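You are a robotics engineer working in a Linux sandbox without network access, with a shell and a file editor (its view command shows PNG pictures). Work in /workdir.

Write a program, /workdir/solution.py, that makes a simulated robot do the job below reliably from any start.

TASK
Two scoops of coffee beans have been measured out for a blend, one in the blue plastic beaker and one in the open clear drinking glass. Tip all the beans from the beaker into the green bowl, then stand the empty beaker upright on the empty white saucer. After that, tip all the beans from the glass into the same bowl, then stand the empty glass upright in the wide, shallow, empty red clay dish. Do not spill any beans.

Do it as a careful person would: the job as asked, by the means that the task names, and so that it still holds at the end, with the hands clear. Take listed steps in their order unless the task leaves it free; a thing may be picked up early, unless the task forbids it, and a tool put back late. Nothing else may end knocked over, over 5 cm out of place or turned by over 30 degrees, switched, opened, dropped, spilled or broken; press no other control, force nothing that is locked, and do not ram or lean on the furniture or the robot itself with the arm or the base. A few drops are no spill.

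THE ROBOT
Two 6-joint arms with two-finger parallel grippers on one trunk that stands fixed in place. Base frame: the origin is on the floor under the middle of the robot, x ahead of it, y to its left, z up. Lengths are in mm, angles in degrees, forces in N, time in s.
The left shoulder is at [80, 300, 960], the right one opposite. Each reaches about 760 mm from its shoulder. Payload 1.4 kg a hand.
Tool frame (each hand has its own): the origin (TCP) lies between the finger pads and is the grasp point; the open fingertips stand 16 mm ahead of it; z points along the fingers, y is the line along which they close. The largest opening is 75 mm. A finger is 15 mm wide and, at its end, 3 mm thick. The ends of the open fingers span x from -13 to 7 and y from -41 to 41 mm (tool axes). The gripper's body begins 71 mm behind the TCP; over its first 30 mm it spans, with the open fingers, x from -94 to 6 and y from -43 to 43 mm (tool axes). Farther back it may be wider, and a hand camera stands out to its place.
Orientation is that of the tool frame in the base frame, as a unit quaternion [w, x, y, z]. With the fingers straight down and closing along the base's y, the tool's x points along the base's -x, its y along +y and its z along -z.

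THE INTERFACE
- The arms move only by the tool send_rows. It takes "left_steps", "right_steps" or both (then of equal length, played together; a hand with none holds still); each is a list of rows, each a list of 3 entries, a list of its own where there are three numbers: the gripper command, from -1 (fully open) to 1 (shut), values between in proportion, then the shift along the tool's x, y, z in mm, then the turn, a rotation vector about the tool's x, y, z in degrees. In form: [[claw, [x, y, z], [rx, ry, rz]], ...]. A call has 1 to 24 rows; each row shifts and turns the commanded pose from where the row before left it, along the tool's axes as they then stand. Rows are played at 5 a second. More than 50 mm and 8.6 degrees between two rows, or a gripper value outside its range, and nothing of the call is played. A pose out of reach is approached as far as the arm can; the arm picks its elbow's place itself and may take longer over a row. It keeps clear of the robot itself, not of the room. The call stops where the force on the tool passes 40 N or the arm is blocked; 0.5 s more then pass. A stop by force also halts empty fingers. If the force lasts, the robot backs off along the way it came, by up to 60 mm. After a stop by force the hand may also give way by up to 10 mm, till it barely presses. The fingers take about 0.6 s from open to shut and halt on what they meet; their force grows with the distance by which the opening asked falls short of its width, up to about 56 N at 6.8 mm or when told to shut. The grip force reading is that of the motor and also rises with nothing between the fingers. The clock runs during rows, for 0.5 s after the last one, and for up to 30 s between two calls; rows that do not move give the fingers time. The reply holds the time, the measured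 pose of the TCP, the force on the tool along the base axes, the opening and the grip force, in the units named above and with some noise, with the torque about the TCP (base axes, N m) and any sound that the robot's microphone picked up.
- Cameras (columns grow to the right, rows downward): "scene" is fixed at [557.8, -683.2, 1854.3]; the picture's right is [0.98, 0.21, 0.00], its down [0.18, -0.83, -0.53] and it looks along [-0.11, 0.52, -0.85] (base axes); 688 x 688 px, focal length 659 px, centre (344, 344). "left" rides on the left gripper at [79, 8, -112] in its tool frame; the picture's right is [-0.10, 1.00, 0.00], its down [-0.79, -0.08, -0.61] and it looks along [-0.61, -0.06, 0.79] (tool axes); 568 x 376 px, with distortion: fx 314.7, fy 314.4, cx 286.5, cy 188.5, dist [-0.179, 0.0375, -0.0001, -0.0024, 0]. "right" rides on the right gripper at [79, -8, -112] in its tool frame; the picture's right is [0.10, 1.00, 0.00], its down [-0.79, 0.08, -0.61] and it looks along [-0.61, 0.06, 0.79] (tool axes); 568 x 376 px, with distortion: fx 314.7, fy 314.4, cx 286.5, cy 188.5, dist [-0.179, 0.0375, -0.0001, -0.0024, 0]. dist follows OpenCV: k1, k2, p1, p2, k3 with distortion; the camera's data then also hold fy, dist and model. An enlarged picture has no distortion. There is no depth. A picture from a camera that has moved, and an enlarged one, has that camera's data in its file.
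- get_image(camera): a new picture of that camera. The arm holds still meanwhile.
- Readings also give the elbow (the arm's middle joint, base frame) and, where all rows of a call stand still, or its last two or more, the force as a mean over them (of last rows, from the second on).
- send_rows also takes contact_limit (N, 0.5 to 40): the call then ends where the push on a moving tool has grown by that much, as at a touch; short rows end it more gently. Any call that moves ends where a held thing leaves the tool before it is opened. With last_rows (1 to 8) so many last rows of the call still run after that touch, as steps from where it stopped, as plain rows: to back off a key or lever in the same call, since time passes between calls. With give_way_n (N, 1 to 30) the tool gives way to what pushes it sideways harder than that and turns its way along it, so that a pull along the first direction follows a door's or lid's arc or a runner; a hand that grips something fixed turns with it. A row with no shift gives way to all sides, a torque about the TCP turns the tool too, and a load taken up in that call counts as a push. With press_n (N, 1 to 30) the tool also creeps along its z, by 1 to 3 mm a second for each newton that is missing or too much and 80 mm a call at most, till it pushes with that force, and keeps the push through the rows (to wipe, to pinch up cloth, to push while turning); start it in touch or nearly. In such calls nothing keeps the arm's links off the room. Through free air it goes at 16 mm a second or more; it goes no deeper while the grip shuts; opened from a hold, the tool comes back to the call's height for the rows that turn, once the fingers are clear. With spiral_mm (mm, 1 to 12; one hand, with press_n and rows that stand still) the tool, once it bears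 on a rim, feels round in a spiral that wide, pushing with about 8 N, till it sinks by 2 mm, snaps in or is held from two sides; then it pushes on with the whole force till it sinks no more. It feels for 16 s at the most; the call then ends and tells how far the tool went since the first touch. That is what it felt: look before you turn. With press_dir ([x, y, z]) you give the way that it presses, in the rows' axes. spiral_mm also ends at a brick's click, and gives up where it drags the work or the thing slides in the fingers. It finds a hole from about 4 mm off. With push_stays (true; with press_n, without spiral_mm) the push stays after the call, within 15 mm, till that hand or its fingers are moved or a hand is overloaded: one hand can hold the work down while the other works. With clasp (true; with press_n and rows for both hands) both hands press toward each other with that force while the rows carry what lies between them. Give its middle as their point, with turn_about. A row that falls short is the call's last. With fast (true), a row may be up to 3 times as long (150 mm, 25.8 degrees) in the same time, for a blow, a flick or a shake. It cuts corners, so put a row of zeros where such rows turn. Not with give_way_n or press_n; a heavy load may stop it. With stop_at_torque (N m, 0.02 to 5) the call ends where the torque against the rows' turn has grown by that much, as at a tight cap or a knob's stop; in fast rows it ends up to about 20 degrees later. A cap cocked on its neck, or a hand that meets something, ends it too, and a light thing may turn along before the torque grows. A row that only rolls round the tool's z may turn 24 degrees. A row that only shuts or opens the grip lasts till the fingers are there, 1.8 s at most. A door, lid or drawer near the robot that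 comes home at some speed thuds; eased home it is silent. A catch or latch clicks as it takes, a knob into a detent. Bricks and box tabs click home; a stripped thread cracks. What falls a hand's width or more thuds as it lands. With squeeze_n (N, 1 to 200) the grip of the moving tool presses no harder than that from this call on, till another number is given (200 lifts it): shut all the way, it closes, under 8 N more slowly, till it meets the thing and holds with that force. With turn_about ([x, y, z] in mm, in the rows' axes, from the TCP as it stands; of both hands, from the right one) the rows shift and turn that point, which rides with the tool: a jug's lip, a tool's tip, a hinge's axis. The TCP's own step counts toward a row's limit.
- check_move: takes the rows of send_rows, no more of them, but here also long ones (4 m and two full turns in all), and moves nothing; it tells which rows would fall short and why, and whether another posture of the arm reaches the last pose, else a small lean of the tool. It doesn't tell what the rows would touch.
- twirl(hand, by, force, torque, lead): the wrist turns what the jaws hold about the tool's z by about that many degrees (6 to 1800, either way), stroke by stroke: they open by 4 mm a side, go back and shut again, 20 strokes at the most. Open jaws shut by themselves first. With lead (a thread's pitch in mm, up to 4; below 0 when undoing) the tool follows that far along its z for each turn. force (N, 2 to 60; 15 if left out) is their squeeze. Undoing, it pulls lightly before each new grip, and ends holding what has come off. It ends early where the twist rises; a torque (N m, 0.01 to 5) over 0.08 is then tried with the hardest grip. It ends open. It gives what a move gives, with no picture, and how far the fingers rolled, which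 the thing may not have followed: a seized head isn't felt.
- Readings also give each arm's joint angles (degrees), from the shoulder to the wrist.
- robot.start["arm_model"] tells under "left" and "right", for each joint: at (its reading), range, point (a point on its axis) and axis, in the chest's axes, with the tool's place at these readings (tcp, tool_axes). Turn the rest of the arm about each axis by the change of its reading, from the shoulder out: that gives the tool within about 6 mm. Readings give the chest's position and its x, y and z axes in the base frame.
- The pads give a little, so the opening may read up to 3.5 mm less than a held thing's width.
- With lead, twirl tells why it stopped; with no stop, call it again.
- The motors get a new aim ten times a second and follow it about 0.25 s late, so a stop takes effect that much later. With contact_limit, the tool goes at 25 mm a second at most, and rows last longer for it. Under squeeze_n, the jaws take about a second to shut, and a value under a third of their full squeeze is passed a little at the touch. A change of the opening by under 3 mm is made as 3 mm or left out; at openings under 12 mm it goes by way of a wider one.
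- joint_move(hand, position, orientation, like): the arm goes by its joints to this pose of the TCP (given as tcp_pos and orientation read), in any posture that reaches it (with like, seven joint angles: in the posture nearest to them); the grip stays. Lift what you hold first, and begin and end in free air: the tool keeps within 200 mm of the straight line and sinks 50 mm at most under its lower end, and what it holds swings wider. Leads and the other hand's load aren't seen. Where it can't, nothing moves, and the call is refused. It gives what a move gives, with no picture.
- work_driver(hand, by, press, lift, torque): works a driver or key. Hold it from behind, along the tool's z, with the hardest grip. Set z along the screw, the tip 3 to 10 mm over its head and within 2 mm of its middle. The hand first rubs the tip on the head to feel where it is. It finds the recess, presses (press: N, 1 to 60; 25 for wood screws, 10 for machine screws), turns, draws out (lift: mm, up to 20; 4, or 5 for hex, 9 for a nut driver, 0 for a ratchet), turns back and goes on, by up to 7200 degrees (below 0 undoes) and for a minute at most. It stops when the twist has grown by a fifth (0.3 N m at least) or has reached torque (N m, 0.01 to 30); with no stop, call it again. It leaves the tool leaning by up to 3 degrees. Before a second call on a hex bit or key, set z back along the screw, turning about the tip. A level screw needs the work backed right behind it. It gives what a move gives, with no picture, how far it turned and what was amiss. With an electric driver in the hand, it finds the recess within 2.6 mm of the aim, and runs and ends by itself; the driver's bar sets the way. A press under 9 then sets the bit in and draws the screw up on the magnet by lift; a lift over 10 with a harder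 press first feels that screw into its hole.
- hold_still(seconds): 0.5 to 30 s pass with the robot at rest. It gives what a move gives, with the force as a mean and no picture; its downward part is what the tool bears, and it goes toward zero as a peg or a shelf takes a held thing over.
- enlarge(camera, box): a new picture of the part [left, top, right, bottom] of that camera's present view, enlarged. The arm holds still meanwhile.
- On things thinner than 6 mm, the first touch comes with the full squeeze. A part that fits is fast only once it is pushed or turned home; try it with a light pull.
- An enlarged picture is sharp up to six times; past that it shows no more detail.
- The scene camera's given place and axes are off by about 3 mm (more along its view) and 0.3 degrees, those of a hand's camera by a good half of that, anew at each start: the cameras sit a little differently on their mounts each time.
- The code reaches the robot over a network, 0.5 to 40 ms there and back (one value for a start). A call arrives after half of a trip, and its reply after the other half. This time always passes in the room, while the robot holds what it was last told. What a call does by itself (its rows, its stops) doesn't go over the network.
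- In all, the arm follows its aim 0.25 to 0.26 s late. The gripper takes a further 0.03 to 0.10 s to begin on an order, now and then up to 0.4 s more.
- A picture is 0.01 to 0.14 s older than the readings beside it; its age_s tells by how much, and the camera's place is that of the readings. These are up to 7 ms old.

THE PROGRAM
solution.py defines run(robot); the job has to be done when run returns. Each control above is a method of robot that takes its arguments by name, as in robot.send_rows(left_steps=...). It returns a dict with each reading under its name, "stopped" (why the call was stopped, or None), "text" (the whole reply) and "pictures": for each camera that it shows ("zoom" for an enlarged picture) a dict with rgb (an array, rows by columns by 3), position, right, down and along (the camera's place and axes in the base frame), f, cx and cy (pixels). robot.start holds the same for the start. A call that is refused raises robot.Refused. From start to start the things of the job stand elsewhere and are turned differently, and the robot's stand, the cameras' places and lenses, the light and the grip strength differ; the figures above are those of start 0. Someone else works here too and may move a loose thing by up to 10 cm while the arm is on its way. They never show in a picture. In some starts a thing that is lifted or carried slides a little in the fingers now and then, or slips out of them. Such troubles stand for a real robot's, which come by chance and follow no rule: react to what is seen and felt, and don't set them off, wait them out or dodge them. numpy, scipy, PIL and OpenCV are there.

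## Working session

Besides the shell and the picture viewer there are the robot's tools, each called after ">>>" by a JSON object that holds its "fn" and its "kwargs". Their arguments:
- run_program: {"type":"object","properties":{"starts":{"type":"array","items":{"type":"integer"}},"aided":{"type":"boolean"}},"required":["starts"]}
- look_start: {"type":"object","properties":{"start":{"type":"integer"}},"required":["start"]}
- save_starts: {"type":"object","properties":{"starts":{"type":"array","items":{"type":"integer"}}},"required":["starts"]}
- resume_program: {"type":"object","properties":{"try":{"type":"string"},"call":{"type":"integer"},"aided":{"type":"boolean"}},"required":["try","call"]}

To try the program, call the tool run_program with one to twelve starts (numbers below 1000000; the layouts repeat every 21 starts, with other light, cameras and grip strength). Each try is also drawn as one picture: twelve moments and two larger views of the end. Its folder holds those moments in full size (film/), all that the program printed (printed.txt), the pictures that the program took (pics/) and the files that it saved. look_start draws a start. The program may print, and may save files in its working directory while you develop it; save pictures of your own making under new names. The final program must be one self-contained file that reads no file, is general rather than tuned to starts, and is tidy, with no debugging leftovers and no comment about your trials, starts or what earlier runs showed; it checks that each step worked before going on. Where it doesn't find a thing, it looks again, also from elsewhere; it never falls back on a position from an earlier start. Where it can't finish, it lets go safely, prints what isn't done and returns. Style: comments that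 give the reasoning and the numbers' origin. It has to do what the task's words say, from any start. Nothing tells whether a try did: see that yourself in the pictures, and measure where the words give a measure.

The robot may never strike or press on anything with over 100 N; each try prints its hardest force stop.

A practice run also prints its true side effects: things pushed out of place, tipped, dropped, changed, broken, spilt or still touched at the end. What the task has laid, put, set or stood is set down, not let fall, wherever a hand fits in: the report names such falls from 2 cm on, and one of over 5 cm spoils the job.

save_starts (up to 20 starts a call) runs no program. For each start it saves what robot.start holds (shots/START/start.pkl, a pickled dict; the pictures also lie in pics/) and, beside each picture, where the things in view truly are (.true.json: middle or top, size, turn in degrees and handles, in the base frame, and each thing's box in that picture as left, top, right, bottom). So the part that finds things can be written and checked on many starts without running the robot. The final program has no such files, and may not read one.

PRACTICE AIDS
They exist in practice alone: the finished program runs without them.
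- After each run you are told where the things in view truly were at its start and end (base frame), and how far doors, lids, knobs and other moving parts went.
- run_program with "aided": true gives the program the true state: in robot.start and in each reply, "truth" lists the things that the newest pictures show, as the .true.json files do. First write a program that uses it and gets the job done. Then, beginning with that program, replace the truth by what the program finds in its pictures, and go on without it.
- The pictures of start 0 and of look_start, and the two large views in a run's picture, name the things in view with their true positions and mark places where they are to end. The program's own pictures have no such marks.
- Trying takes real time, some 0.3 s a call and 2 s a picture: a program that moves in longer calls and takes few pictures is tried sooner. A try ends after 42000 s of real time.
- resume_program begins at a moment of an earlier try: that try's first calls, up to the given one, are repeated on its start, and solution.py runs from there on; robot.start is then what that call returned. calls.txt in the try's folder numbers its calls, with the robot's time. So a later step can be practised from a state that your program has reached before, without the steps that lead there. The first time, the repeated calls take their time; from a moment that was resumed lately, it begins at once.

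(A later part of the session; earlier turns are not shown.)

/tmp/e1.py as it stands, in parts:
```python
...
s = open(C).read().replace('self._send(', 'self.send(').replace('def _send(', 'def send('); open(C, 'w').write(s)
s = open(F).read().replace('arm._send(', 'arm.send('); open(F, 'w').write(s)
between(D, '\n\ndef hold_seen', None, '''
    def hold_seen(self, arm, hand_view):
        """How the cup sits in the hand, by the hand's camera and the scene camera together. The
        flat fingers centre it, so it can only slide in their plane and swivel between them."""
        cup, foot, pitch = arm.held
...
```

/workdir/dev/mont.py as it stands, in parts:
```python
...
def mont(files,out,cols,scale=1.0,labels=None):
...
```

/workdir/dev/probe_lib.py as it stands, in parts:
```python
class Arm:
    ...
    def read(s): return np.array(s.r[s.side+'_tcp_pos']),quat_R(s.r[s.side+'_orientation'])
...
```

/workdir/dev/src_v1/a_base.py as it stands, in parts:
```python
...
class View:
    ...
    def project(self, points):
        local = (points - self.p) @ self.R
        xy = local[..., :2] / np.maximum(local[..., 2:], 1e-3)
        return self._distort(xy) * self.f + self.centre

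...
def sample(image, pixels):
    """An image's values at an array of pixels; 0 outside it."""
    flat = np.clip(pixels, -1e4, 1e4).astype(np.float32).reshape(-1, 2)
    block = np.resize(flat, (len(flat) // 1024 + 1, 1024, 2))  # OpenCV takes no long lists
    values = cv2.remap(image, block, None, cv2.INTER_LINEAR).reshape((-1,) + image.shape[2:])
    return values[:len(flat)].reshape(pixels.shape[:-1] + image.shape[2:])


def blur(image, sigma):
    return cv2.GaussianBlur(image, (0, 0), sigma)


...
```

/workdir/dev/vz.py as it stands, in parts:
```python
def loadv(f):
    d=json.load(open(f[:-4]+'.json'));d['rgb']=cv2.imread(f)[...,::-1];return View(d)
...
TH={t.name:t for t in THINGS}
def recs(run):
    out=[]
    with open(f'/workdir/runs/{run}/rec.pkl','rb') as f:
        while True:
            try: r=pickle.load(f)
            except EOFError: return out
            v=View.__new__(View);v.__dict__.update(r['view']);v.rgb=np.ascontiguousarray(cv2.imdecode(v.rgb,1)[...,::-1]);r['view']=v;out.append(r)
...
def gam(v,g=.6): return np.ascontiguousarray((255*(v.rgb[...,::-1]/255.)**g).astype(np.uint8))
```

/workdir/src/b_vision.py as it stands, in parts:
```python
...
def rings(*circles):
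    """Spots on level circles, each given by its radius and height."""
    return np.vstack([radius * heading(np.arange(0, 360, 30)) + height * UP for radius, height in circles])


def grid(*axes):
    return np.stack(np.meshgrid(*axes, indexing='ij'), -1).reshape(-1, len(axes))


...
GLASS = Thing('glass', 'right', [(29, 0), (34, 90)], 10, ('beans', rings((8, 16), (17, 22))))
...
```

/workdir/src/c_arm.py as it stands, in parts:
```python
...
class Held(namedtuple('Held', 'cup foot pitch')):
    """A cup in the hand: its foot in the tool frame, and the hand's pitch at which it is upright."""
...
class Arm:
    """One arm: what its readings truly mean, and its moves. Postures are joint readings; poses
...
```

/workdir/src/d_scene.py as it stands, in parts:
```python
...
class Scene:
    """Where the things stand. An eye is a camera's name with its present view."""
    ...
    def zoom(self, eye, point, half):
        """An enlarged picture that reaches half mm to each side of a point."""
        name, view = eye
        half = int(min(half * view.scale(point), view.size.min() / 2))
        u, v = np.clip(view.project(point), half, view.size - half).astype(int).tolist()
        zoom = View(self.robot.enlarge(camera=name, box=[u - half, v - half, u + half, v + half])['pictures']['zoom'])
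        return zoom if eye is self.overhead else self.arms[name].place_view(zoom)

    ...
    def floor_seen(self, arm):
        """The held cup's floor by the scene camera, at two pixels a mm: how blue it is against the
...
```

```bash
cd /workdir && cat src/c_arm.py
```

```text
# ---------------------------------------------------------------- the arms

JOINTS = [0, 1, 3, 4, 5, 6]  # the third of the seven listed joints is a dummy
SHOULDER = np.array([0.0, 1, 0, 0, 0, 0])
OPEN, SHUT = -1.0, 1.0
CRUISE = COUNTER + 125  # above the tallest things within reach: the cups and a jar of 108 mm


class Held(namedtuple('Held', 'cup foot pitch')):
    """A cup in the hand: its foot in the tool frame, and the hand's pitch at which it is upright."""

    @property
    def axes(self):
        """The cup's axes (ahead, sideways, up) in the tool frame, as rows."""
        return hand_axes(0, self.pitch)

    @property
    def height(self):
        """How high on the cup the TCP is."""
        return -self.axes[2] @ self.foot

    @property
    def firm(self):
        """Whether the pads lie across the cup's middle and under its rim, at a workable pitch."""
        return self.axes[0] @ self.foot < 13 and 28 < self.height < self.cup.height - 24 and 17 < self.pitch < 50


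def hand_balls(opening):
    """The gripper as balls (x, y, z, radius) in the tool frame, measured in pictures of it. Each
    finger is a wedge that widens from its tip to a base of 100 by 28 mm."""
    corners = (-89, 5, -53, 6), (-89, 23, -53, 6), (-58, 19, -52, 10), (-28, 19, -53, 10), (1, 23, -55, 6)
    finger = np.linspace((-3, 0, 10, 7), corners, 7).reshape(-1, 4)[4:] + [0, opening / 2, 0, 0]
    slide = grid([-83, -57, -31, -5], [-45, -15, 15, 45], [-70], [14])
    motor = grid([-44], [0], [-105, -130, -155], [31])
    stalk = grid([0, 20, 40, 60], [0], [-116], [12])
    camera = grid([87], [-8, 8], [-122], [18])
    return np.vstack([finger, finger * [1, -1, 1, 1], slide, (-78, 0, -95, 18), motor, stalk, camera])


class Chain:
    """An arm's nominal kinematics. Both directions take whole arrays of postures or poses."""

    def __init__(self, start, side):
        model = start['arm_model'][side]
        chest, origin = np.array(start['chest axes']), np.array(start['chest position'])
        self.at = np.array(model['at'])[JOINTS]
        self.low, self.high = np.array(model['range'])[JOINTS].T
        self.points = np.array(model['point'])[JOINTS] @ chest + origin
        self.axes = unit(np.array(model['axis'])[JOINTS] @ chest)
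        self.tcp = np.array(model['tcp']) @ chest + origin
        self.R = Rotation.from_matrix((np.array(model['tool_axes']) @ chest).T).as_matrix()
        # The last two axes cross in the wrist point.
        self.wrist = self.points[5] + self.axes[5] * ((self.points[4] - self.points[5]) @ self.axes[5])

    def forward(self, q):
        """The TCP, the tool's axes and the joints' places."""
        R, shift, places = np.eye(3), np.zeros(q.shape[:-1] + (3,)), []
        for i, (point, axis) in enumerate(zip(self.points, self.axes)):
            places.append(apply(R, point) + shift)
            R = R @ about(axis, q[..., i] - self.at[i])
            shift = places[-1] - apply(R, point)
        return apply(R, self.tcp) + shift, R @ self.R, np.stack(places, -2)

    def inverse(self, p, R):
        """The elbow-up posture; the elbow comes out straight where the pose is too far away."""
        base, shoulder, elbow, knuckle = self.points[:4]
        hinge, last = self.axes[1], self.axes[5] * np.sign(self.axes[5] @ self.R[:, 2])
        turn = R @ self.R.T
        wrist = p + apply(turn, self.wrist - self.tcp)
        swing = angle_about(self.axes[0], self.wrist - base, wrist - base)
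        undo = about(self.axes[0], -swing)
        wrist, turn = base + apply(undo, wrist - base), undo @ turn
        pitch = angle_about(hinge, last, apply(turn, last))
        span = wrist - apply(about(hinge, pitch), self.wrist - knuckle) - shoulder
        upper, fore = np.linalg.norm(elbow - shoulder), np.linalg.norm(knuckle - elbow)
        bend = np.arccos(np.clip(((span ** 2).sum(-1) - upper ** 2 - fore ** 2) / (2 * upper * fore), -1, 1))
        lift = (angle_about(hinge, elbow - shoulder, span)
                - np.degrees(np.arctan2(fore * np.sin(bend), upper + fore * np.cos(bend))))
        bend = np.degrees(bend) - angle_about(hinge, elbow - shoulder, knuckle - elbow)
        turn = about(hinge, -pitch) @ turn
        yaw = angle_about(self.axes[4], last, apply(turn, last))
        turn = about(self.axes[4], -yaw) @ turn
        roll = angle_about(self.axes[5], self.R[:, 0], apply(turn, self.R[:, 0]))
        return self.at + np.stack([swing, lift, bend, pitch - lift - bend, yaw, roll], -1)


class Arm:
    """One arm: what its readings truly mean, and its moves. Postures are joint readings; poses
    are true ones."""
    # What is calibrated, with its usual value and spread as measured with the hands' cameras:
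    # six joint offsets, a shift and a tilt of the whole arm, the sag of two wrist joints under
    # a level hand, and a shift and a turn of the camera on its mount.
    USUAL = np.r_[np.zeros(11), 1.1, 0.5, np.zeros(6)]
    SPREAD = np.array([0.5, 0.5, 0.5, 4, 4, 4, 20, 10, 10, 0.5, 0.5, 0.4, 0.3, 1.7, 1.7, 1.7, 0.17, 0.17, 0.17])
    # How far each joint trails its command through friction, a little under what the readings show.
    FRICTION = np.array([0.15, 0.55, 0.15, 0.35, 0.2, 0.15])
    MOST_LAG = 7  # of a joint behind its command: twice what the full glass causes
    LEFT_OVER = np.diag([0.8, 0.8, 0.8, 0.15, 0.15, 0.15]) ** 2  # what this model leaves unexplained

    def __init__(self, robot, side):
        self.robot, self.side = robot, side
        self.chain = Chain(robot.start, side)
        self.reading = robot.start
        self.claw, self.held = OPEN, None
        self.goal = self.q  # the posture that is wanted
        self.droop = np.zeros(6)  # how far the load holds each joint short of its command
        self.sense = np.zeros(6)  # the way that each joint last went
        self.errors = self.USUAL.copy()
        self.sightings = []
        self.aim = self.chain.forward(self.q)[:2]  # the pose last commanded, as it would be read
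        camera = View(robot.start['pictures'][side])
        self.mount = (camera.p - self.aim[0]) @ self.aim[1], self.aim[1].T @ camera.R

    @property
    def q(self):
        return np.array(self.reading[self.side + '_joint angles'])[JOINTS]

    @property
    def opening(self):
        return self.reading[self.side + '_opening']

    def _sag(self, q, errors):
        """The hand's weight bends the two wrist joints by its lever about each."""
        R = self.chain.forward(q)[1]
        hinge = apply(about(self.chain.axes[0], q[..., 0] - self.chain.at[0]), self.chain.axes[1])
        yaw_axis = apply(R @ self.chain.R.T @ about(self.chain.axes[5], self.chain.at[5] - q[..., 5]),
                         self.chain.axes[4])
        moment = np.cross(UP, R[..., 2])
        sag = np.zeros(q.shape)
        sag[..., 3] = errors[11] * (moment * hinge).sum(-1)
        sag[..., 4] = errors[12] * (moment * yaw_axis).sum(-1)
        return sag

    def pose(self, q=None, errors=None):
        """The true TCP, tool axes and joint places in a posture (the present one by default)."""
        q = self.q if q is None else q
        errors = self.errors if errors is None else errors
        p, R, places = self.chain.forward(q + errors[:6] + self._sag(q, errors))
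        tilt, base = rot([*errors[9:11], 0]), self.chain.points[0]
        shift = base - tilt @ base + errors[6:9]
        return p @ tilt.T + shift, tilt @ R, places @ tilt.T + shift

    def posture(self, p, R):
        """The posture that truly gives a pose, and its slack to the arm's limits in degrees."""
        tilt, base = rot([*self.errors[9:11], 0]), self.chain.points[0]
        q = self.chain.inverse((p - base - self.errors[6:9]) @ tilt + base, tilt.T @ R) - self.errors[:6]
        q = q - self._sag(q, self.errors)
        slack = np.minimum(q - self.chain.low, self.chain.high - q).min(-1)
        # The elbow is straight at 14 degrees, and near that a millimetre of reach costs it degrees.
        elbow = np.minimum(q[..., 2], self.chain.inverse(p, R)[..., 2] + 5)
        return q, np.minimum(slack, (elbow - 28) / 2.5)

    def body(self, q, bare=False):
        """The centres and radii of balls that cover the wrist, the hand and (unless bare) its cup."""
        p, R, places = self.pose(q)
        balls = hand_balls(self.opening if self.held else 75)
        if self.held and not bare:
            spots = np.vstack([rings(*self.held.cup.profile), 30 * UP, 58 * UP])
            radii = np.r_[np.ones(len(spots) - 2), 29, 31]
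            balls = np.vstack([balls, np.c_[self.held.foot + spots @ self.held.axes, radii]])
        centres = p[..., None, :] + balls[:, :3] @ np.swapaxes(R, -1, -2)
        return np.concatenate([centres, places[..., 3:, :]], -2), np.r_[balls[:, 3], 42, 42, 36]

    def shadow(self, sought=None):
        """Balls that cover the whole arm as it stands, and its cup unless that is what is sought."""
        centres, radii = self.body(self.q, bare=self.held and self.held.cup is sought)
        places = self.pose()[2]
        links = np.linspace(places[1:5], places[2:6], 8).reshape(-1, 3)
        return np.vstack([centres, links]), np.r_[radii, np.tile([50, 60, 45, 40], 8)]

    def on_cup(self, spots):
        """Where spots of the held cup are, given from its foot."""
        p, R, _ = self.pose()
        return p + (self.held.foot + spots @ self.held.axes) @ R.T

    def _camera(self, q, errors):
        p, R, _ = self.pose(q, errors)
        return p + apply(R, self.mount[0] + errors[13:16]), R @ rot(errors[16:19]) @ self.mount[1]

    def place_view(self, view):
        """A picture of this hand's camera, put at the camera's true pose."""
        return view.placed(*self._camera(self.q, self.errors))

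    def look(self, counter):
        """A new picture of this hand's camera. Where it shows enough granite, the calibration is
        renewed with it."""
        view = View(self.robot.get_image(camera=self.side)['pictures'][self.side])
        # Uncalibrated, the picture is up to 12 degrees or 70 pixels from where it is expected.
        located = counter.locate(self.place_view(view), 20 if self.sightings else 75)
        if located:
            was = self.place_view(view); log('  sight', self.side, self.q, 'innov', located[0].p - was.p, rotvec(located[0].R @ was.R.T), 'sd', np.sqrt(np.diag(located[1])))  #DBG
            weight = np.linalg.inv(np.linalg.cholesky(located[1] + self.LEFT_OVER))
            self.sightings.append((self.q, located[0].p, located[0].R, weight))
            q, seen_p, seen_R, weights = map(np.array, zip(*self.sightings))

            def misfit(errors):
                p, R = self._camera(q, errors)
                off = np.hstack([seen_p - p, rotvec(seen_R @ R.transpose(0, 2, 1))])
                return np.r_[apply(weights, off).ravel(), (errors - self.USUAL) / self.SPREAD]

            self.errors = least_squares(misfit, self.errors, x_scale=self.SPREAD, loss='soft_l1', f_scale=3).x
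        else: log('  sight', self.side, self.q, 'FAILED')  #DBG
        return self.place_view(view)

    def _command(self, q):
        """The pose to ask for so as to get a posture: past it by what friction and load will take."""
        command = q + self.droop + self.FRICTION * self.sense
        return self.chain.forward(np.clip(command, self.chain.low + 0.5, self.chain.high - 0.5))[:2]

    def _row_to(self, q):
        """The row for a posture. What is too much for one row is left to the next."""
        self.sense = np.clip(self.sense + (q - self.goal) / 0.1, -1, 1)
        self.goal = q
        (p0, R0), (p, R) = self.aim, self._command(q)
        step = np.array([(p - p0) @ R0, rotvec(R0.T @ R)])
        shift, turn = step / max(1, *np.linalg.norm(step, axis=1) / [48, 8.4])
        self.aim = p0 + R0 @ shift, R0 @ rot(turn)
        return [self.claw, shift.tolist(), turn.tolist()]

    def send(self, postures, **options):
        """Command postures, one a row, and check after each call that the arm and its cup came along."""
        for first in range(0, len(postures), 24):
            rows = [self._row_to(q) for q in postures[first:first + 24]]
            self.reading = self.robot.send_rows(**{self.side + '_steps': rows}, **options)
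            log('   ', self.side[0], 't', self.reading['clock'], 'n', len(rows), 'at', self.pose()[0], 'miss', self.pose()[0] - self.pose(self.goal)[0], self.q - self.goal, 'q', self.q, 'droop', self.droop, 'F', self.reading[self.side + '_ft_force'], 'op', self.opening, self.reading['stopped'] or '', [l for l in self.reading['text'].split('\n') if not l.startswith(('left_', 'right_', 'chest', 'clock', 'left joints', 'right joints'))] or '')  #DBG
            why = self.reading['stopped']
            if not why and abs(self.q - self.goal).max() > self.MOST_LAG:
                why = 'the arm has not followed'
            if why or 'out of reach' in self.reading['text']:
                self.aim = self._command(self.q)  # the next rows count from where the arm has got to
            if why:
                self.goal = self.q
            if self.held and self.opening < 40:  # the cups are at least 54 mm wide
                why = f'the {self.held.cup.name} slipped out of the fingers'
                self.held, self.droop = None, np.zeros(6)
            if why:
                raise Setback(why)

    def play(self, postures, mm=22.0, degrees=6.0):
        """Go through postures by the joints, by at most so many mm and degrees a row."""
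        q = np.vstack([self.goal, postures])
        q = np.vstack([np.linspace(a, b, 10, endpoint=False) for a, b in zip(q, q[1:])] + [q[-1]])
        p, R, _ = self.chain.forward(q)
        cost = np.maximum(np.linalg.norm(np.diff(p, axis=0), axis=1) / mm,
                          np.linalg.norm(rotvec(R[1:] @ R[:-1].transpose(0, 2, 1)), axis=1) / degrees)
        along = np.r_[0, np.cumsum(cost + 1e-9)]
        # Shorter rows at both ends keep the soft arm from swinging.
        rows = np.cumsum(np.r_[0.3, 0.7, np.ones(max(0, int(np.ceil(along[-1])) - 2)), 0.7, 0.3])
        self.send(np.column_stack([np.interp(rows * along[-1] / rows[-1], along, joint) for joint in q.T]))

    def settle(self, rounds=3):
        """Learn the droop from what the joints still lack, and make up for it."""
        for _ in range(rounds):
            (p, R, _), (p_goal, R_goal, _) = self.pose(), self.pose(self.goal)
            if np.linalg.norm((p - p_goal) / [2, 2, 4]) < 1 and np.linalg.norm(rotvec(R @ R_goal.T)) < 0.8:
                return  # the joints' sticking allows no better, least of all in height
            lack = self.goal - self.q
            lack[abs(lack) < [0.12, 0.2, 0.2, 0.3, 0.25, 0.4]] = 0  # about 1.5 mm at the cup
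            # A joint that has to turn back gets much of what it lacks with the friction's change.
            droop = self.droop + lack * np.where(lack * self.sense < 0, 0.6, 0.85)
            if abs(droop).max() > self.MOST_LAG:
                raise Setback('the arm bears on something')
            self.droop, self.sense = droop, np.where(lack, np.sign(lack), self.sense)
            self.send([self.goal])

    def line(self, p, R, mm=8.0):
        """Go straight to a pose."""
        p0, R0, _ = self.pose(self.goal)
        part = np.linspace(0, 1, 9)[1:, None]
        self.play(self.posture(p0 + part * (p - p0), rot(part * rotvec(R @ R0.T)) @ R0)[0], mm)

    def lifted(self, q, mm):
        """A posture with the hand raised. Far out, the shoulder does that alone: this is always
        within reach, and as the shoulder is level with the cups, the hand goes straight up there."""
        p, R, places = self.pose(q)
        reach = np.linalg.norm(p - places[..., 1, :], axis=-1, keepdims=True)
        swung = q - SHOULDER * np.degrees(mm / reach)
        straight = self.posture(p + mm * UP, R)[0]
        return swung + np.interp(reach, [400, 520], [1, 0]) * (straight - swung)

    def cruising(self, q):
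        """A posture lifted until the hand and its cup are above everything on the counter."""
        options = self.lifted(q, np.arange(0, 250, 5)[:, None])
        centres, radii = self.body(options)
        return options[np.minimum((centres[..., 2] - radii).min(-1), CRUISE).argmax()]

    def travel(self, q):
        """Rise, and cross to above a posture."""
        self.play([self.cruising(on_way) for on_way in np.linspace(self.goal, q, 10)])

    def grip(self, claw, **options):
        self.claw = claw
        self.send([self.goal] * 3, **options)
```

```bash
cd /workdir && cat src/d_scene.py src/e_plan.py
```

```text
# ---------------------------------------------------------------- keeping track of the things

def convincing(borne, seen):
    """Chance edges bear out up to a third of a whole outline, and more of a short piece."""
    return borne > 0.33 * seen + 45


class Scene:
    """Where the things stand. An eye is a camera's name with its present view."""
    # The counter as far as the arms reach, and the middles of four pictures that cover it.
    AREA = grid(np.arange(390, 820, 3.0), np.arange(-570, 500, 3.0), [COUNTER])
    TILES = grid([600], [-440, -180, 80, 340], [COUNTER])

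    def __init__(self, robot, arms):
        self.robot, self.arms = robot, arms
        self.overhead = 'scene', View(robot.get_image(camera='scene')['pictures']['scene'])
        tiles = [self.zoom(self.overhead, middle, 260) for middle in self.TILES]
        self.counter = CounterMap([self.overhead[1], *tiles])
        # How blue the granite comes out serves as a gauge of the light.
        self.light = np.median([sample(view.rgb[..., 2], view.project(middle + rings((60, 0), (120, 0), (150, 0))))
                                for view, middle in zip(tiles, self.TILES)])
        self.places = {}  # the foot of each thing that stands
        self.emptied = set()
        self.doubted = set()

    def zoom(self, eye, point, half):
        """An enlarged picture that reaches half mm to each side of a point."""
        name, view = eye
        half = int(min(half * view.scale(point), view.size.min() / 2))
        u, v = np.clip(view.project(point), half, view.size - half).astype(int).tolist()
        zoom = View(self.robot.enlarge(camera=name, box=[u - half, v - half, u + half, v + half])['pictures']['zoom'])
        return zoom if eye is self.overhead else self.arms[name].place_view(zoom)

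    def clues(self, view, thing, place):
        """A picture's clues to a thing, without what the arms and other things cover."""
        free = np.ones(view.rgb.shape[:2], np.float32)
        for arm in self.arms.values():
            for centre, radius in zip(*arm.shadow(thing)):
                if (centre - view.p) @ view.R[:, 2] > max(3 * radius, 60):  # not those around the lens
                    cv2.circle(free, view.project(centre).astype(int).tolist(),
                               int((radius + 3) * view.scale(centre)), 0, -1)
        for other, foot in self.places.items():
            nearer = np.linalg.norm(foot - view.p) < np.linalg.norm(place - view.p)
            stacked = np.linalg.norm(foot - place) < 40
            if other is not thing and (other.height > thing.height if stacked else nearer):
                cv2.fillConvexPoly(free, cv2.convexHull(view.project(foot + rings(*other.profile)).astype(np.int32)), 0)
        return Clues(view, place, free)

    def _close_look(self, eye, thing, place):
        return self.clues(self.zoom(eye, place + thing.height / 2 * UP, 110), thing, place)

    def _placings(self, thing, near):
        """Where a thing may stand: within its arm's reach, and beside the other things or on a seat."""
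        feet = self.AREA[np.linalg.norm(self.AREA - self.arms[thing.side].chain.points[1], axis=1) < 790]
        if near is not None:  # things are moved by up to 100 mm
            feet = feet[np.linalg.norm(feet - near, axis=1) < 130]
        for other, foot in self.places.items():
            apart = np.linalg.norm(feet - foot, axis=1)
            if thing in CUPS and other in SEATS:
                feet[apart < other.radius - 20, 2] += other.floor
            elif not (thing in SEATS and other in CUPS):
                feet = feet[apart > other.radius]
        return feet

    def search(self, eye, thing, near=None):
        """Look for a thing on the whole counter, or near a place. True if it was found."""
        self.places.pop(thing, None)
        tints = () if thing is GLASS and thing in self.emptied else thing.tints
        area, hints = self._placings(thing, near), [np.zeros((1, 4))]
        for middle in self.TILES if near is None else [near]:
            if not eye[1].inside(eye[1].project(area[np.linalg.norm(area - middle, axis=1) < 130])).any():
                continue
            clues = self.clues(self.zoom(eye, middle, 240), thing, middle)
            feet = area[clues.view.inside(clues.view.project(area))]
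            share = clues.colour_share(feet, tints[:1])
            feet, share = feet[share > 0.6], share[share > 0.6]
            borne, seen = clues.edge_support(thing, feet, UP, 1.3)
            hints.append(np.c_[feet, share * borne / np.maximum(seen, 300)])
        hints, best = np.vstack(hints), 0.52  # the right things rate 0.6 or more, look-alikes under 0.5
        for _ in range(5):
            *hint, strength = hints[hints[:, 3].argmax()]
            if strength < 0.25 or best > 0.8:
                break
            hints[np.linalg.norm(hints[:, :3] - hint, axis=1) < 40, 3] = 0
            clues = self._close_look(eye, thing, np.array(hint))
            foot, borne, seen = clues.fit(thing, np.array(hint), 8)
            rating = borne / max(seen, 250) * np.sqrt(clues.colour_share(foot, tints))
            log('  search', eye[0], thing.name, foot, 'hint', strength, 'edge', borne / max(seen, 1), seen, 'rating', rating)  #DBG
            if rating > best:
                best, self.places[thing] = rating, foot
        return thing in self.places

    def pinpoint(self, thing):
        """Take a thing's exact place from the scene camera, if it can make out the outline there."""
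        place = self.places[thing]
        foot, borne, seen = self._close_look(self.overhead, thing, place).fit(thing, place, 20)
        if convincing(borne, seen):
            self.places[thing] = foot

    def in_place(self, thing, hand_view=None):
        """Whether a thing still stands where it stood; None if no camera can tell."""
        place = self.places[thing]
        # The fingers pass a cup by 4 mm; for the wider things a ninth of their radius does as well.
        looks = [(self._close_look(self.overhead, thing, place), thing.radius / 9)]
        if hand_view:  # it judges distance less well
            looks.append((self.clues(hand_view, thing, place), thing.radius / 9 + 4))
        for clues, tolerance in looks:
            foot, borne, seen = clues.fit(thing, place, 14)
            log('  check', thing.name, tolerance, foot - place, 'edge', borne / max(seen, 1), seen, 'old', clues.fit(thing, place, 0)[1] / max(borne, 1))  #DBG
            if convincing(borne, seen):
                # A short piece of outline can fit the rim's inner edge a little better than the outer one.
                return np.linalg.norm(foot - place) < tolerance or clues.fit(thing, place, 0)[1] > 0.85 * borne
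            if seen > 200 and borne < 0.3 * seen:
                return False
        return None

    def verify(self, things, target=None, hand_view=None):
        """Make sure that nobody has moved things. A target that cannot be seen counts as moved, but
        only once: if it has stayed put, it will be just as hidden the next time."""
        for thing in things:
            stands = self.in_place(thing, hand_view if thing is target else None)
            if stands is None and thing is target and thing not in self.doubted:
                self.doubted.add(thing)
                raise Setback(f'the {thing.name} is out of sight')
            if stands is not None and not stands:
                raise Setback(f'the {thing.name} has been moved')

    def hold_seen(self, arm, hand_view):
        """How the cup sits in the hand, by the hand's camera and the scene camera together. The
        flat fingers centre it, so it can only slide in their plane and swivel between them."""
        cup, foot, pitch = arm.held
        p, R, _ = arm.pose()
        cameras = (Clues(hand_view, p, np.ones(hand_view.rgb.shape[:2], np.float32)),
                   self.clues(self.zoom(self.overhead, p, 110), cup, p))
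        keep(self, arm, 'holdh', cameras[0].view); keep(self, arm, 'holds', cameras[1].view)  #DBG
        coarse = grid(np.arange(-16, 51, 2.0), [0], np.arange(-10, 23, 2.0), np.arange(-24, 25, 4.0))
        fine = grid(*[np.arange(-1.5, 1.6, 0.75)] * 3, np.arange(-3, 3.1))
        # The scene camera's edges are taken softer, for the hand's own place is uncertain to it.
        for changes, softs in (coarse, (1.0, 1.5)), (fine, (0.6, 1.2)):
            feet = foot @ about(np.array([0.0, 1.0, 0.0]), changes[:, 3]) + changes[:, :3]
            axes = UP @ hand_axes(0, pitch + changes[:, 3])
            borne, seen = np.sum([clues.edge_support(cup, p + feet @ R.T, axes @ R.T, soft)
                                  for clues, soft in zip(cameras, softs)], 0)
            # It takes clearly better edges to believe in a change.
            rating = borne / (seen + 50) - 0.006 * np.minimum(np.linalg.norm(changes, axis=1), 15)
            best = rating.argmax()
            foot, pitch = feet[best], pitch + changes[best, 3]
        log('  hold', cup.name, foot, pitch, 'rating', rating[best], 'was', arm.held.foot, arm.held.pitch)  #DBG
        return Held(cup, foot * [1, 0, 1], pitch) if rating[best] > 0.3 else arm.held

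    def heap_seen(self):
        """The area in square mm that beans cover within the bowl's rim, as the scene camera sees it."""
        place = self.places[BOWL]
        clues = self._close_look(self.overhead, BOWL, place)
        rim = clues.view.project(place + rings((BOWL.radius - 4, BOWL.height))).astype(np.int32)
        within = cv2.fillConvexPoly(np.zeros_like(clues.free), rim, 1) * clues.free
        return (within * clues.tinted('brown')).sum() / clues.px ** 2

    def floor_seen(self, arm):
        """The held cup's floor by the scene camera, at two pixels a mm: how blue it is against the
        granite. Beans give back hardly any blue. What is hidden or no floor counts as bright."""
        cup = arm.held.cup
        spots = grid(*[np.arange(-32, 32, 0.5)] * 2, [cup.floor + 4]).reshape(128, 128, 3)
        middle = arm.on_cup(spots[64, 64])
        clues = self.clues(self.zoom(self.overhead, middle, 70), cup, middle)
        keep(self, arm, 'show', clues.view)  #DBG
        pixels = clues.view.project(arm.on_cup(spots))
        shown = (sample(clues.free, pixels) > 0.99) & (np.linalg.norm(spots[..., :2], axis=-1) < cup.radius - 3)
        return np.where(shown, sample(clues.view.rgb[..., 2], pixels) / self.light, 1)


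# ---------------------------------------------------------------- planning

STAND_OFF = 65.0  # this far back the fingertips pass the cup's rim by 20 mm
# Beans begin to fall at a tilt of 85 degrees and the last ones slide out by 122.
TILTS = np.r_[45:105:10, 105:136:5]
FLOW = np.interp(TILTS, [65, 95, 115, 135], [0, 1, 0.6, 0.1])


def rise_needed(arm, q, places, floor, margin):
    """How far the hand must rise from each posture to clear a level and the things by a margin."""
    centres, radii = arm.body(q)
    reach = radii + margin
    level = np.broadcast_to(floor + reach, centres.shape[:-1])
    for thing, foot in places.items():
        gap = np.linalg.norm(centres[..., :2] - foot[:2], axis=-1) - thing.radius
        gap = abs(gap) if thing is DISH else np.maximum(gap, 0)  # the fingers may dip into the dish
        over = foot[2] + thing.height + np.sqrt(np.maximum(reach ** 2 - gap ** 2, 0))
        level = np.where(gap < reach, np.maximum(level, over), level)
    return (level - centres[..., 2]).max(-1)


def strain(slack):
    """A cost that keeps the joints off their limits, where they could not make up for the droop."""
    return np.where(slack > 1, np.maximum(7 - slack, 0) ** 2 / 3, np.inf)


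def backed_off(p, R, distance):
    """The TCP drawn back from a cup, and a little up."""
    return p - distance * heading(azimuth_of(R[..., 2])) + distance / 6 * UP


def plan_reach(arm, foot, holds, places):
    """The hand's pose for taking or leaving a cup that stands at foot. holds lists ways of
    holding it, each with a cost. Straight out from the shoulder the arm is most exact."""
    probe = copy.copy(arm)
    probe.held = None
    turns = np.arange(-70, 71, 5)
    azimuths = azimuth_of(foot - arm.pose()[2][0]) + turns
    plans = []
    for cost, hold in holds:
        R = hand_axes(azimuths, hold.pitch)
        p = foot - R @ hold.foot
        q, slack = arm.posture(backed_off(p, R, np.linspace(0, STAND_OFF, 5)[:, None, None]), R)
        cost = cost + abs(turns) / 10 + strain(slack.min(0))
        for margin, penalty in (4, np.inf), (8, 10), (12, 4), (16, 1.5):
            cost[rise_needed(probe, q, places, COUNTER, margin).max(0) > 0] += penalty
        plans += zip(cost, p, R)
    cost, p, R = min(plans, key=lambda plan: plan[0])
    log('  reach', foot, 'cost', cost, 'turn', azimuth_of(R[:, 2]) - azimuths[14], 'pitch', np.degrees(np.arcsin(-R[2, 2])), 'height', p[2] - foot[2])  #DBG
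    if np.isinf(cost):
        raise Trouble(f'the hand has no room for the {holds[0][1].cup.name} at {foot[:2].round()}')
    return p, R


def plan_pour(arm, places, thorough):
    """A posture for each of the TILTS, with the cup's lip over the bowl.

    Free at each tilt are the hand's heading, the side of the cup that the beans leave by (spout;
    0 is the front), and a small pull toward the shoulder. The cheapest smooth sequence is taken."""
    cup, foot, pitch = arm.held
    outward = azimuth_of(places[BOWL] - arm.pose()[2][0])
    spouts = np.arange(25, 96, 5)
    turn, spout, pull = grid(np.arange(-100, 101, 5), np.r_[-spouts, spouts], [0, 10, 20]).T
    way, level = heading(outward + turn + spout), hand_axes(outward + turn, pitch)
    to_lip = level @ foot + cup.height * UP + cup.radius * way
    totals, paths, plans = np.zeros(1), arm.goal[None, None], []
    info = np.zeros((1, 1, 5))  #DBG
    for tilt, flow in zip(TILTS, FLOW):
        tip = rot(tilt * np.cross(UP, way))
        # The beans fly up to 45 mm, so the lip stays half of that short of the bowl's middle.
        lip = places[BOWL] - 22 * way - np.outer(pull + max(0, 75 - tilt), heading(outward))
        p, R = lip + BOWL.height * UP - apply(tip, to_lip), tip @ level
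        rise = np.full(len(p), 30.0)
        for _ in range(2):  # the wrist's posture changes as it rises
            q, slack = arm.posture(p + np.outer(rise, UP), R)
            # At 60 mm the hand also passes over the crockery that is no part of the job.
            rise[slack > -10] += rise_needed(arm, q[slack > -10], places, COUNTER + 60, 13)
        q, slack = arm.posture(p + np.outer(rise, UP), R)
        # Beyond a spout of 45 degrees the beans begin to run over the lower finger.
        cost = strain(slack) + flow * (rise / 10 + (np.maximum(abs(spout) - 45, 0) / 10) ** 2 + (pull / 12) ** 2)
        _i = np.c_[turn, spout, pull, rise, slack][np.isfinite(cost)]  #DBG
        q, cost = q[np.isfinite(cost)], cost[np.isfinite(cost)]
        if not len(q):
            break
        steps = cdist(q, paths[:, -1]) / 8
        links = totals + (steps / 4 if tilt == TILTS[0] else steps ** 2)
        totals = cost + links.min(1)
        paths = np.concatenate([paths[links.argmin(1)], q[:, None]], 1)
        info = np.concatenate([info[links.argmin(1)], _i[:, None]], 1)  #DBG
        if tilt >= 110:  # over a far bowl it is better to stop short and leave more to shaking
            shortfall = np.interp(tilt, [110, 115, 120, 135], [90, 50, 28, 0]) * (4 if thorough else 1)
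            plans.append((totals.min() + shortfall, paths[totals.argmin(), 1:]))
            plans[-1] += (info[totals.argmin(), 1:],)  #DBG
    if not plans:
        raise Trouble('the bowl is out of reach')
    _c, _q, _i = min(plans, key=lambda plan: plan[0]); log('  pour', _c, 'to', TILTS[len(_q) - 1], 'step', cdist(_q, _q).diagonal(1).max().round(), *[n + ' ' + ','.join('%d' % x for x in v) for n, v in zip(('turn', 'spout', 'pull', 'rise', 'slack'), _i[[0, 4, 6, min(8, len(_i) - 1), -1]].T)])  #DBG
    return min(plans, key=lambda plan: plan[0])[1]


def plan_showing(arm, eye):
    """A posture over the counter in which a camera at eye looks down the held cup's axis."""
    _, foot, pitch = arm.held
    base = arm.pose()[2][0] * [1, 1, 0]
    turn, inward, reach, askew = grid(np.arange(-60, 61, 10), np.arange(0, 61, 15), np.arange(300, 581, 40), [0, 6, 12, 25]).T
    azimuth = -np.sign(base[1]) * inward
    where = base + reach[:, None] * heading(azimuth) + (CRUISE + 30) * UP
    sight = unit(eye - where)
    R = rot(unit(np.cross(UP, sight)) * (angle_between(UP, sight) - askew)[:, None]) @ hand_axes(azimuth + turn, pitch)
    q, slack = arm.posture(where - R @ foot, R)
    # The elbow and the wrist must stay out of the line of sight, and granite is the best backdrop.
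    clear = np.linalg.norm(np.cross(arm.pose(q)[2][:, 2:4] - where[:, None], sight[:, None]), axis=-1).min(1)
    backdrop = where - sight * (CRUISE + 30 - COUNTER) / sight[:, 2:]
    cost = (strain(slack - 1) + np.maximum(100 - clear, 0) / 2 + np.maximum(abs(backdrop[:, 0] - 560) - 120, 0) / 10
            + 3 * askew + np.linalg.norm(q - arm.goal, axis=1) / 30)
    log('  show', cost.min(), turn[cost.argmin()], inward[cost.argmin()], reach[cost.argmin()], clear[cost.argmin()], backdrop[cost.argmin()], askew[cost.argmin()])  #DBG
    if np.isinf(cost.min()):
        raise Trouble(f'the {arm.held.cup.name} cannot be shown to the scene camera')
    return q[cost.argmin()]
```

```bash
cd /workdir && cat dev/env.py dev/vz.py dev/t33.py dev/t45.py dev/sum.sh dev/ed.py
```

```text
import json, glob
for _f in sorted(glob.glob('/workdir/src/[a-e]_*.py')):
    exec(compile(open(_f).read(),_f,'exec'))
    if _f.endswith('a_base.py'): exec(open('/workdir/src/dbg.py').read())
def log(*a): print(*[round(float(x), 2) if isinstance(x, (float, np.floating)) else x for x in a])
class Rb:
    def __init__(s,n): s.start=pickle.load(open(f'/workdir/shots/{n}/start.pkl','rb'))
def truth(n):
    j=json.load(open(f'/workdir/shots/{n}/pics/000_scene.true.json'))
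    j=j['things'] if isinstance(j,dict) and 'things' in j else j
    return {t['name']:t for t in j}
def loadv(f):
    d=json.load(open(f[:-4]+'.json'));d['rgb']=cv2.imread(f)[...,::-1];return View(d)
NAMES=dict(beaker='tooth mug',glass='juice glass',bowl='green bowl',saucer='saucer',dish='clay dish')
SS=[1,2,3,4,5,6,8,11,13,14,19,22]
def data(s):
    D=json.load(open(f'runs/006_start{s}/data.json'));Z=[loadv(f) for f in sorted(glob.glob(f'runs/006_start{s}/pics/*zoom.png'))]
    D['tiles']=Z[:4];D['z']=dict(zip(D['tags'][4:],Z[4:]));D['scene']=loadv(sorted(glob.glob(f'runs/006_start{s}/pics/*scene.png'))[-1]);return D
import sys;sys.path.insert(0,'/workdir/dev');from mont import mont
TH={t.name:t for t in THINGS}
def recs(run):
    out=[]
    with open(f'/workdir/runs/{run}/rec.pkl','rb') as f:
        while True:
            try: r=pickle.load(f)
            except EOFError: return out
            v=View.__new__(View);v.__dict__.update(r['view']);v.rgb=np.ascontiguousarray(cv2.imdecode(v.rgb,1)[...,::-1]);r['view']=v;out.append(r)
def drawo(im,v,th,foot,axis,col=(0,255,0),k=1):
    p,t=th.outline(foot[None],axis,v.p)
    for q in v.project(p[0][np.abs(t[0]).sum(1)>0]): cv2.circle(im,tuple((q*k).round().astype(int).tolist()),1,col,-1)
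def gam(v,g=.6): return np.ascontiguousarray((255*(v.rgb[...,::-1]/255.)**g).astype(np.uint8))
exec(open('dev/env.py').read());exec(open('dev/vz.py').read())
def keep(*a): pass
class FA:
    def __init__(s,r): s.r=r;s.held=Held(TH[r['held'][0]],*r['held'][1:])
    def shadow(s,t=None): return s.r['shadow']
    def pose(s): return s.r['pose']
    on_cup=Arm.on_cup
ims=[];labs=[]
for run in sys.argv[1:]:
    RR=recs(run);S=[r for r in RR if r['tag']=='show'];tiles=[loadv(f) for f in sorted(glob.glob(f'runs/{run}/pics/*zoom.png'))[:4]]
    sc=Scene.__new__(Scene);sc.places={};sc.overhead=0
    sc.light=np.median([sample(view.rgb[..., 2], view.project(middle + rings((60, 0), (120, 0), (150, 0)))) for view, middle in zip(tiles, sc.TILES)])
    out=[]
    for k in range(0,len(S),3):
        P=[]
        for r in S[k:k+3]:
            a=FA(r);sc.arms={'a':a};sc.zoom=lambda *x:r['view'];P.append(sc.floor_seen(a))
        M=np.max(P,0);d=cv2.blur(M,(8,8)).min();out.append('%s %.2f'%(r['held'][0],d))
        ims.append(cv2.cvtColor((255*np.clip(M,0,1)**.7).astype(np.uint8),cv2.COLOR_GRAY2BGR));labs.append('%s %s %.2f'%(run[9:],r['held'][0][0],d))
    print(run,sc.light,out)
mont(ims,'pics/t33.png',9,labels=labs)
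exec(open('dev/env.py').read());exec(open('dev/vz.py').read())
keep=lambda *a:None
ims=[];labs=[]
for run in sys.argv[1:]:
  for r in recs(run):
    if r['tag'] in('show','shaken') and r['held'][0]=='glass' or r['tag']=='end glass':
        ims.append(cv2.resize(gam(r['view'],1),(400,400),interpolation=cv2.INTER_AREA));labs.append(run[9:]+r['tag'])
mont(ims,'pics/show.png',5,labels=labs)
#!/bin/bash
for r in "$@"; do echo "== $r"; grep -e 'STATE \(in\|lifted\|shaken\|high\|hover\|pressed\|left\)' -e ' hold' -e SETBACK -e EMPTY -e ' pour' runs/$r/log.txt | sed -e 's/ bowl \[.*//' -e 's/array//' -e 's/ step.*spout/ spout/' -e 's/ pull.*rise/ rise/' -e 's/ slack.*//' -e 's/ was .*//' | tr -s ' ' | cut -c1-150; done
def sub(f, a, b):
    s = open(f).read(); assert s.count(a) == 1, (f, s.count(a), a[:60]); open(f, 'w').write(s.replace(a, b))
def between(f, a, z, b):
    """replace from the start of a up to (not including) z"""
    s = open(f).read(); assert s.count(a) == 1, (f, s.count(a), a[:60]); i = s.index(a); j = len(s) if z is None else s.index(z, i + len(a))
    open(f, 'w').write(s[:i] + b + s[j:])
A, B, C, D, E, F, G = ['/workdir/src/' + n + '.py' for n in 'a_base b_vision c_arm d_scene e_plan f_job dbg'.split()]
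```

```bash
cd /workdir && cat > dev/t50.py <<'EOF'
exec(open('dev/env.py').read());exec(open('dev/vz.py').read())
def keep(*a): pass
class FA:
    def __init__(s,r): s.r=r;s.held=Held(TH[r['held'][0]],*r['held'][1:])
    def shadow(s,t=None): return s.r['shadow']
    def pose(s): return s.r['pose']
    on_cup=Arm.on_cup
ims=[];labs=[]
for run in sys.argv[1:]:
    RR=recs(run);S=[r for r in RR if r['tag']=='show' and r['held'][0]=='glass'];tiles=[loadv(f) for f in sorted(glob.glob(f'runs/{run}/pics/*zoom.png'))[:4]]
    sc=Scene.__new__(Scene);sc.places={};sc.overhead=0
    sc.light=np.median([sample(view.rgb[..., 2], view.project(middle + rings((60, 0), (120, 0), (150, 0)))) for view, middle in zip(tiles, sc.TILES)])
    P=[];R=[]
    for r in S[:3]:
        a=FA(r);sc.arms={'a':a};sc.zoom=lambda *x:r['view'];P.append(sc.floor_seen(a))
        spots = grid(*[np.arange(-32, 32, 0.5)] * 2, [GLASS.floor + 4]).reshape(128, 128, 3)
        R.append(sample(r['view'].rgb, r['view'].project(a.on_cup(spots)))[...,::-1])
    for x in R+[np.max(R,0)]: ims.append(cv2.resize(np.ascontiguousarray(x),(384,384)));labs.append(run)
    for M in P+[np.max(P,0)]:
        ims.append(cv2.resize(cv2.cvtColor((255*np.clip(M,0,1)**.7).astype(np.uint8),cv2.COLOR_GRAY2BGR),(384,384)));labs.append('%.2f'%cv2.blur(M,(8,8)).min())
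mont(ims,'pics/t50.png',4,labels=labs)
EOF
python3 dev/t50.py 016_start112; grep -e ' pour' -e EMPTY -e ' show' -e ' hold' runs/016_start112/log.txt
```

```text
  hold beaker [43.4  0.  31.3] 28.0 rating 0.72 was [44.6  0.  29.3] 28.0
  pour 49.84 to 130 step 12.0 turn -45,-65,-75,-65,-45 spout -55,-45,-35,-35,-40 pull 20,0,0,10,20 rise 59,15,25,36,56 slack 10,7,7,7,6
  hold beaker [43.6  0.  31.3] 29.0 rating 0.77 was [43.4  0.  31.3] 28.0
  show 1.62 -30 0 500 201.12 [506.3 570.  900. ] 0
  hold beaker [40.6 -0.8 33.5] 32.0 rating 0.8 was [43.6  0.  31.3] 29.0
EMPTY? beaker 0.64 86.5 visible 0.45
  hold beaker [42.9 -0.8 30. ] 30.0 rating 0.75 was [40.6 -0.  33.5] 32.0
  hold glass [45.   0.  28.8] 27.69 rating 0.66 was [45.7  0.  28.1] 27.69
  pour 66.64 to 120 step 12.0 turn 35,55,60,50,55 spout 65,50,45,45,40 pull 0,10,0,10,20 rise 64,17,34,45,46 slack 8,7,7,6,6
  hold glass [44.7  0.  28.8] 26.69 rating 0.54 was [45.   0.  28.8] 27.69
  show 3.11 0 0 540 200.98 [ 543.2 -190.5  900. ] 0
  hold glass [42.6  0.  31.9] 30.69 rating 0.62 was [44.7  0.  28.8] 26.69
EMPTY? glass 0.57 86.5 visible 0.66
  hold glass [46.4  0.8 28.3] 28.69 rating 0.63 was [42.6  0.  31.9] 30.69
```

View /workdir/pics/t50.png

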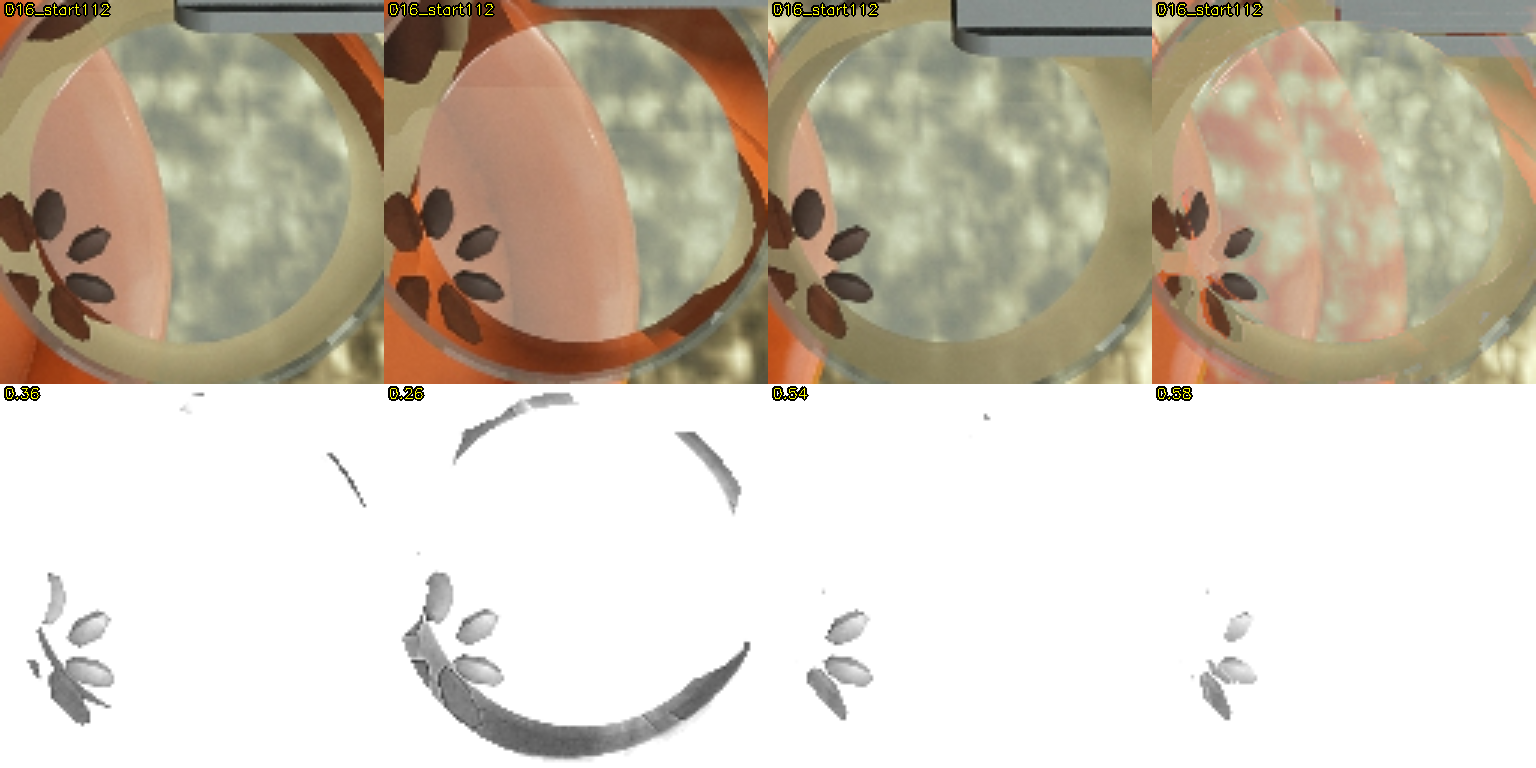

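```bash
cd /workdir && ls dev | tr '\n' ' '; grep -l plan_pour dev/*.py; grep -n "" runs/016_start112/calls.txt | sed -n '1,3p'; wc -l runs/016_start112/calls.txt; grep -n -B6 -A2 'STATE shaken' runs/016_start112/log.txt | cut -c1-220 | tail -9
```

```text
cand.pkl creep.py ed.py edge.py env.py inject.py kin.py lg.sh lint.py loc.py loc1.pkl m1.png m2.png mont.py p1.py p2.py p3.py p4.py probe_lib.py show.py spill.py spill2.py src_v1 sum.sh summ.py t1.py t10.py t11.py t12.py t13.py t14.py t15.py t16.py t17.py t18.py t19.py t2.py t20.py t21.py t3.py t30.py t31.py t32.py t33.py t4.py t40.py t41.py t42.py t43.py t44.py t45.py t5.py t50.py t6.py t7.py t8.py t9.py vis0.py vz.py dev/t19.py
1:1 2.0 s send_rows
2:2 4.5 s send_rows
3:3 7.7 s send_rows
242 runs/016_start112/calls.txt
168-    r t 202.2 n 1 at [ 644.4  -27.1 1054.1] miss [1.4 1.9 1.1] [ 0.   0.4 -0.6 -0.3 -0.1 -0.1] q [  35.8   52.    45.1   30.1  122.  -106.7] droop [ 0.1 -0.8 -0.3 -2.2  0.9 -0.5] F [2.0, 1.5, -1.3] op 65.0  
169-    r t 204.1 n 7 at [ 636.4  -27.  1062.4] miss [-0.7  1.3  1.7] [ 0.1 -0.2  0.1 -0.1 -0.1 -0.3] q [  37.7   53.7   42.7   30.6  130.5 -107.2] droop [ 0.1 -0.8 -0.3 -2.2  0.9 -0.5] F [-0.9, -2.1, -0.5] op 65.0  
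170-    r t 206.2 n 7 at [ 623.3  -29.3 1068.1] miss [0.5 2.3 0.3] [ 0.1 -0.1  0.6 -1.4 -0.2 -0.2] q [  39.5   53.2   45.5   27.5  138.9 -107.7] droop [ 0.1 -0.8 -0.3 -2.2  0.9 -0.5] F [-8.5, -8.8, -5.8] op 65.0  
171-    r t 207.1 n 1 at [ 622.6  -29.9 1070.1] miss [-0.2  1.8  2.3] [ 0.1 -0.3  0.5 -0.9 -0.1 -0.7] q [  39.5   53.    45.4   28.   139.  -108.2] droop [ 0.1 -0.8 -0.6 -1.4  0.9 -0.5] F [11.4, 10.0, 0.2] op 65.0  
172-    r t 209.1 n 7 at [ 611.9  -31.9 1072.9] miss [0.1 0.7 2.6] [ 0.  -0.3  0.2 -0.4 -0.3 -0.3] q [  40.6   53.7   43.9   31.9  144.3 -110.4] droop [ 0.1 -0.8 -0.6 -1.4  0.9 -0.5] F [-11.3, -13.1, -4.5] op 65.0  
173-    r t 212.4 n 14 at [ 611.8  -31.9 1075.1] miss [0.1 0.8 4.8] [ 0.  -0.4 -0.  -0.3 -0.3 -0.6] q [  40.6   53.6   43.7   32.   144.3 -110.7] droop [ 0.1 -0.8 -0.6 -1.4  0.9 -0.5] F [0.6, -0.8, 0.3] op 65.0  
174:STATE shaken None believed [4.5 0.  8.6] 120.85 bowl 
175-    r t 217.2 n 21 at [ 627.1  -68.4 1051.5] miss [ 0.3 -1.1 -0.7] [ 0.1  0.2 -0.4  0.5  0.8 -0.7] q [ 23.8  42.4  48.3  38.4  83.  -57.3] droop [ 0.1 -0.8 -0.6 -1.4  0.9 -0.5] F [-2.4, 0.6, -6.0] op 65.0  
176-  show 3.11 0 0 540 200.98 [ 543.2 -190.5  900. ] 0
```

```bash
cd /workdir && cat dev/t19.py; awk '$2>205 && $2<218' runs/016_start112/calls.txt; python3 - <<'EOF'
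import pickle
s=pickle.load(open('/workdir/shots/7/start.pkl','rb'))
print(s['arm_model']['right']['range'], s['arm_model']['left']['range'])
EOF
python3 - <<'EOF'
import os;os.chdir('/workdir')
exec(open('dev/env.py').read());exec(open('dev/vz.py').read())
r=[r for r in recs('016_start112') if r['tag']=='shaken'][-1]
cv2.imwrite('pics/show.png',gam(r['view'],.8))
EOF
```

```text
exec(open('dev/env.py').read());exec(open('dev/vz.py').read());exec(open('src/f_job.py').read())
L=[]
def log(*a): L.append(a)
def holds(cup): return [(c,Held(cup,np.array([5,0,-h])@hand_axes(0,t),t)) for c,t,h in GRASPS]
def rr(): a=L.pop(); return 'c%.0f t%d p%.0f'%(a[3],round(a[5]),a[7])
for n in (map(int,sys.argv[1:]) if sys.argv[1:] else range(21)):
    T=truth(n);r=Rb(n);P={}
    for th in THINGS:
        t=T.get(NAMES[th.name]) or truth(n+21).get(NAMES[th.name]) if n+21<40 else T.get(NAMES[th.name])
        if t: P[th]=np.r_[t['centre'][:2],900]
    if len(P)<5: print(n,'missing');continue
    eye=View(r.start['pictures']['scene']).p
    for side,cup,seat in (('left',BEAKER,SAUCER),('right',GLASS,DISH)):
        A=Arm(r,side);c=P.pop(cup);s=f'{n} {side[0]} '
        try:
            p,R=plan_reach(A,c,holds(cup),P);s+=rr();A.goal=A.posture(p,R)[0];A.reading=dict(A.reading);A.reading[side+'_opening']=62
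            A.held=Held(cup,(c-p)@R,np.degrees(np.arcsin(-R[2,2])));t=time.time();q=plan_pour(A,P);t=time.time()-t;a=L.pop();s+=' | c%d to %d %s %s'%(a[1],a[3],a[7],a[9])
            s+=' | show %s'%(plan_showing(A,eye,P[seat]) is not None)
            plan_reach(A,P[seat]+seat.floor*UP,[(0,A.held)],P);s+=' | '+rr()
        except Trouble as e: s+=' !!! '+str(e)
        P[cup]=P[seat]+seat.floor*UP;print(s)
print(t)
187 206.2 s send_rows
188 207.1 s send_rows
189 209.1 s send_rows
190 212.4 s send_rows
191 212.4 s enlarge
192 217.2 s send_rows
[[-148.0, 173.0], [-88.0, 118.0], [0.0, 0.0], [2.0, 175.0], [-88.0, 88.0], [2.0, 178.0], [-118.0, 118.0]] [[-148.0, 173.0], [-88.0, 118.0], [0.0, 0.0], [2.0, 175.0], [-88.0, 88.0], [2.0, 178.0], [-118.0, 118.0]]
```

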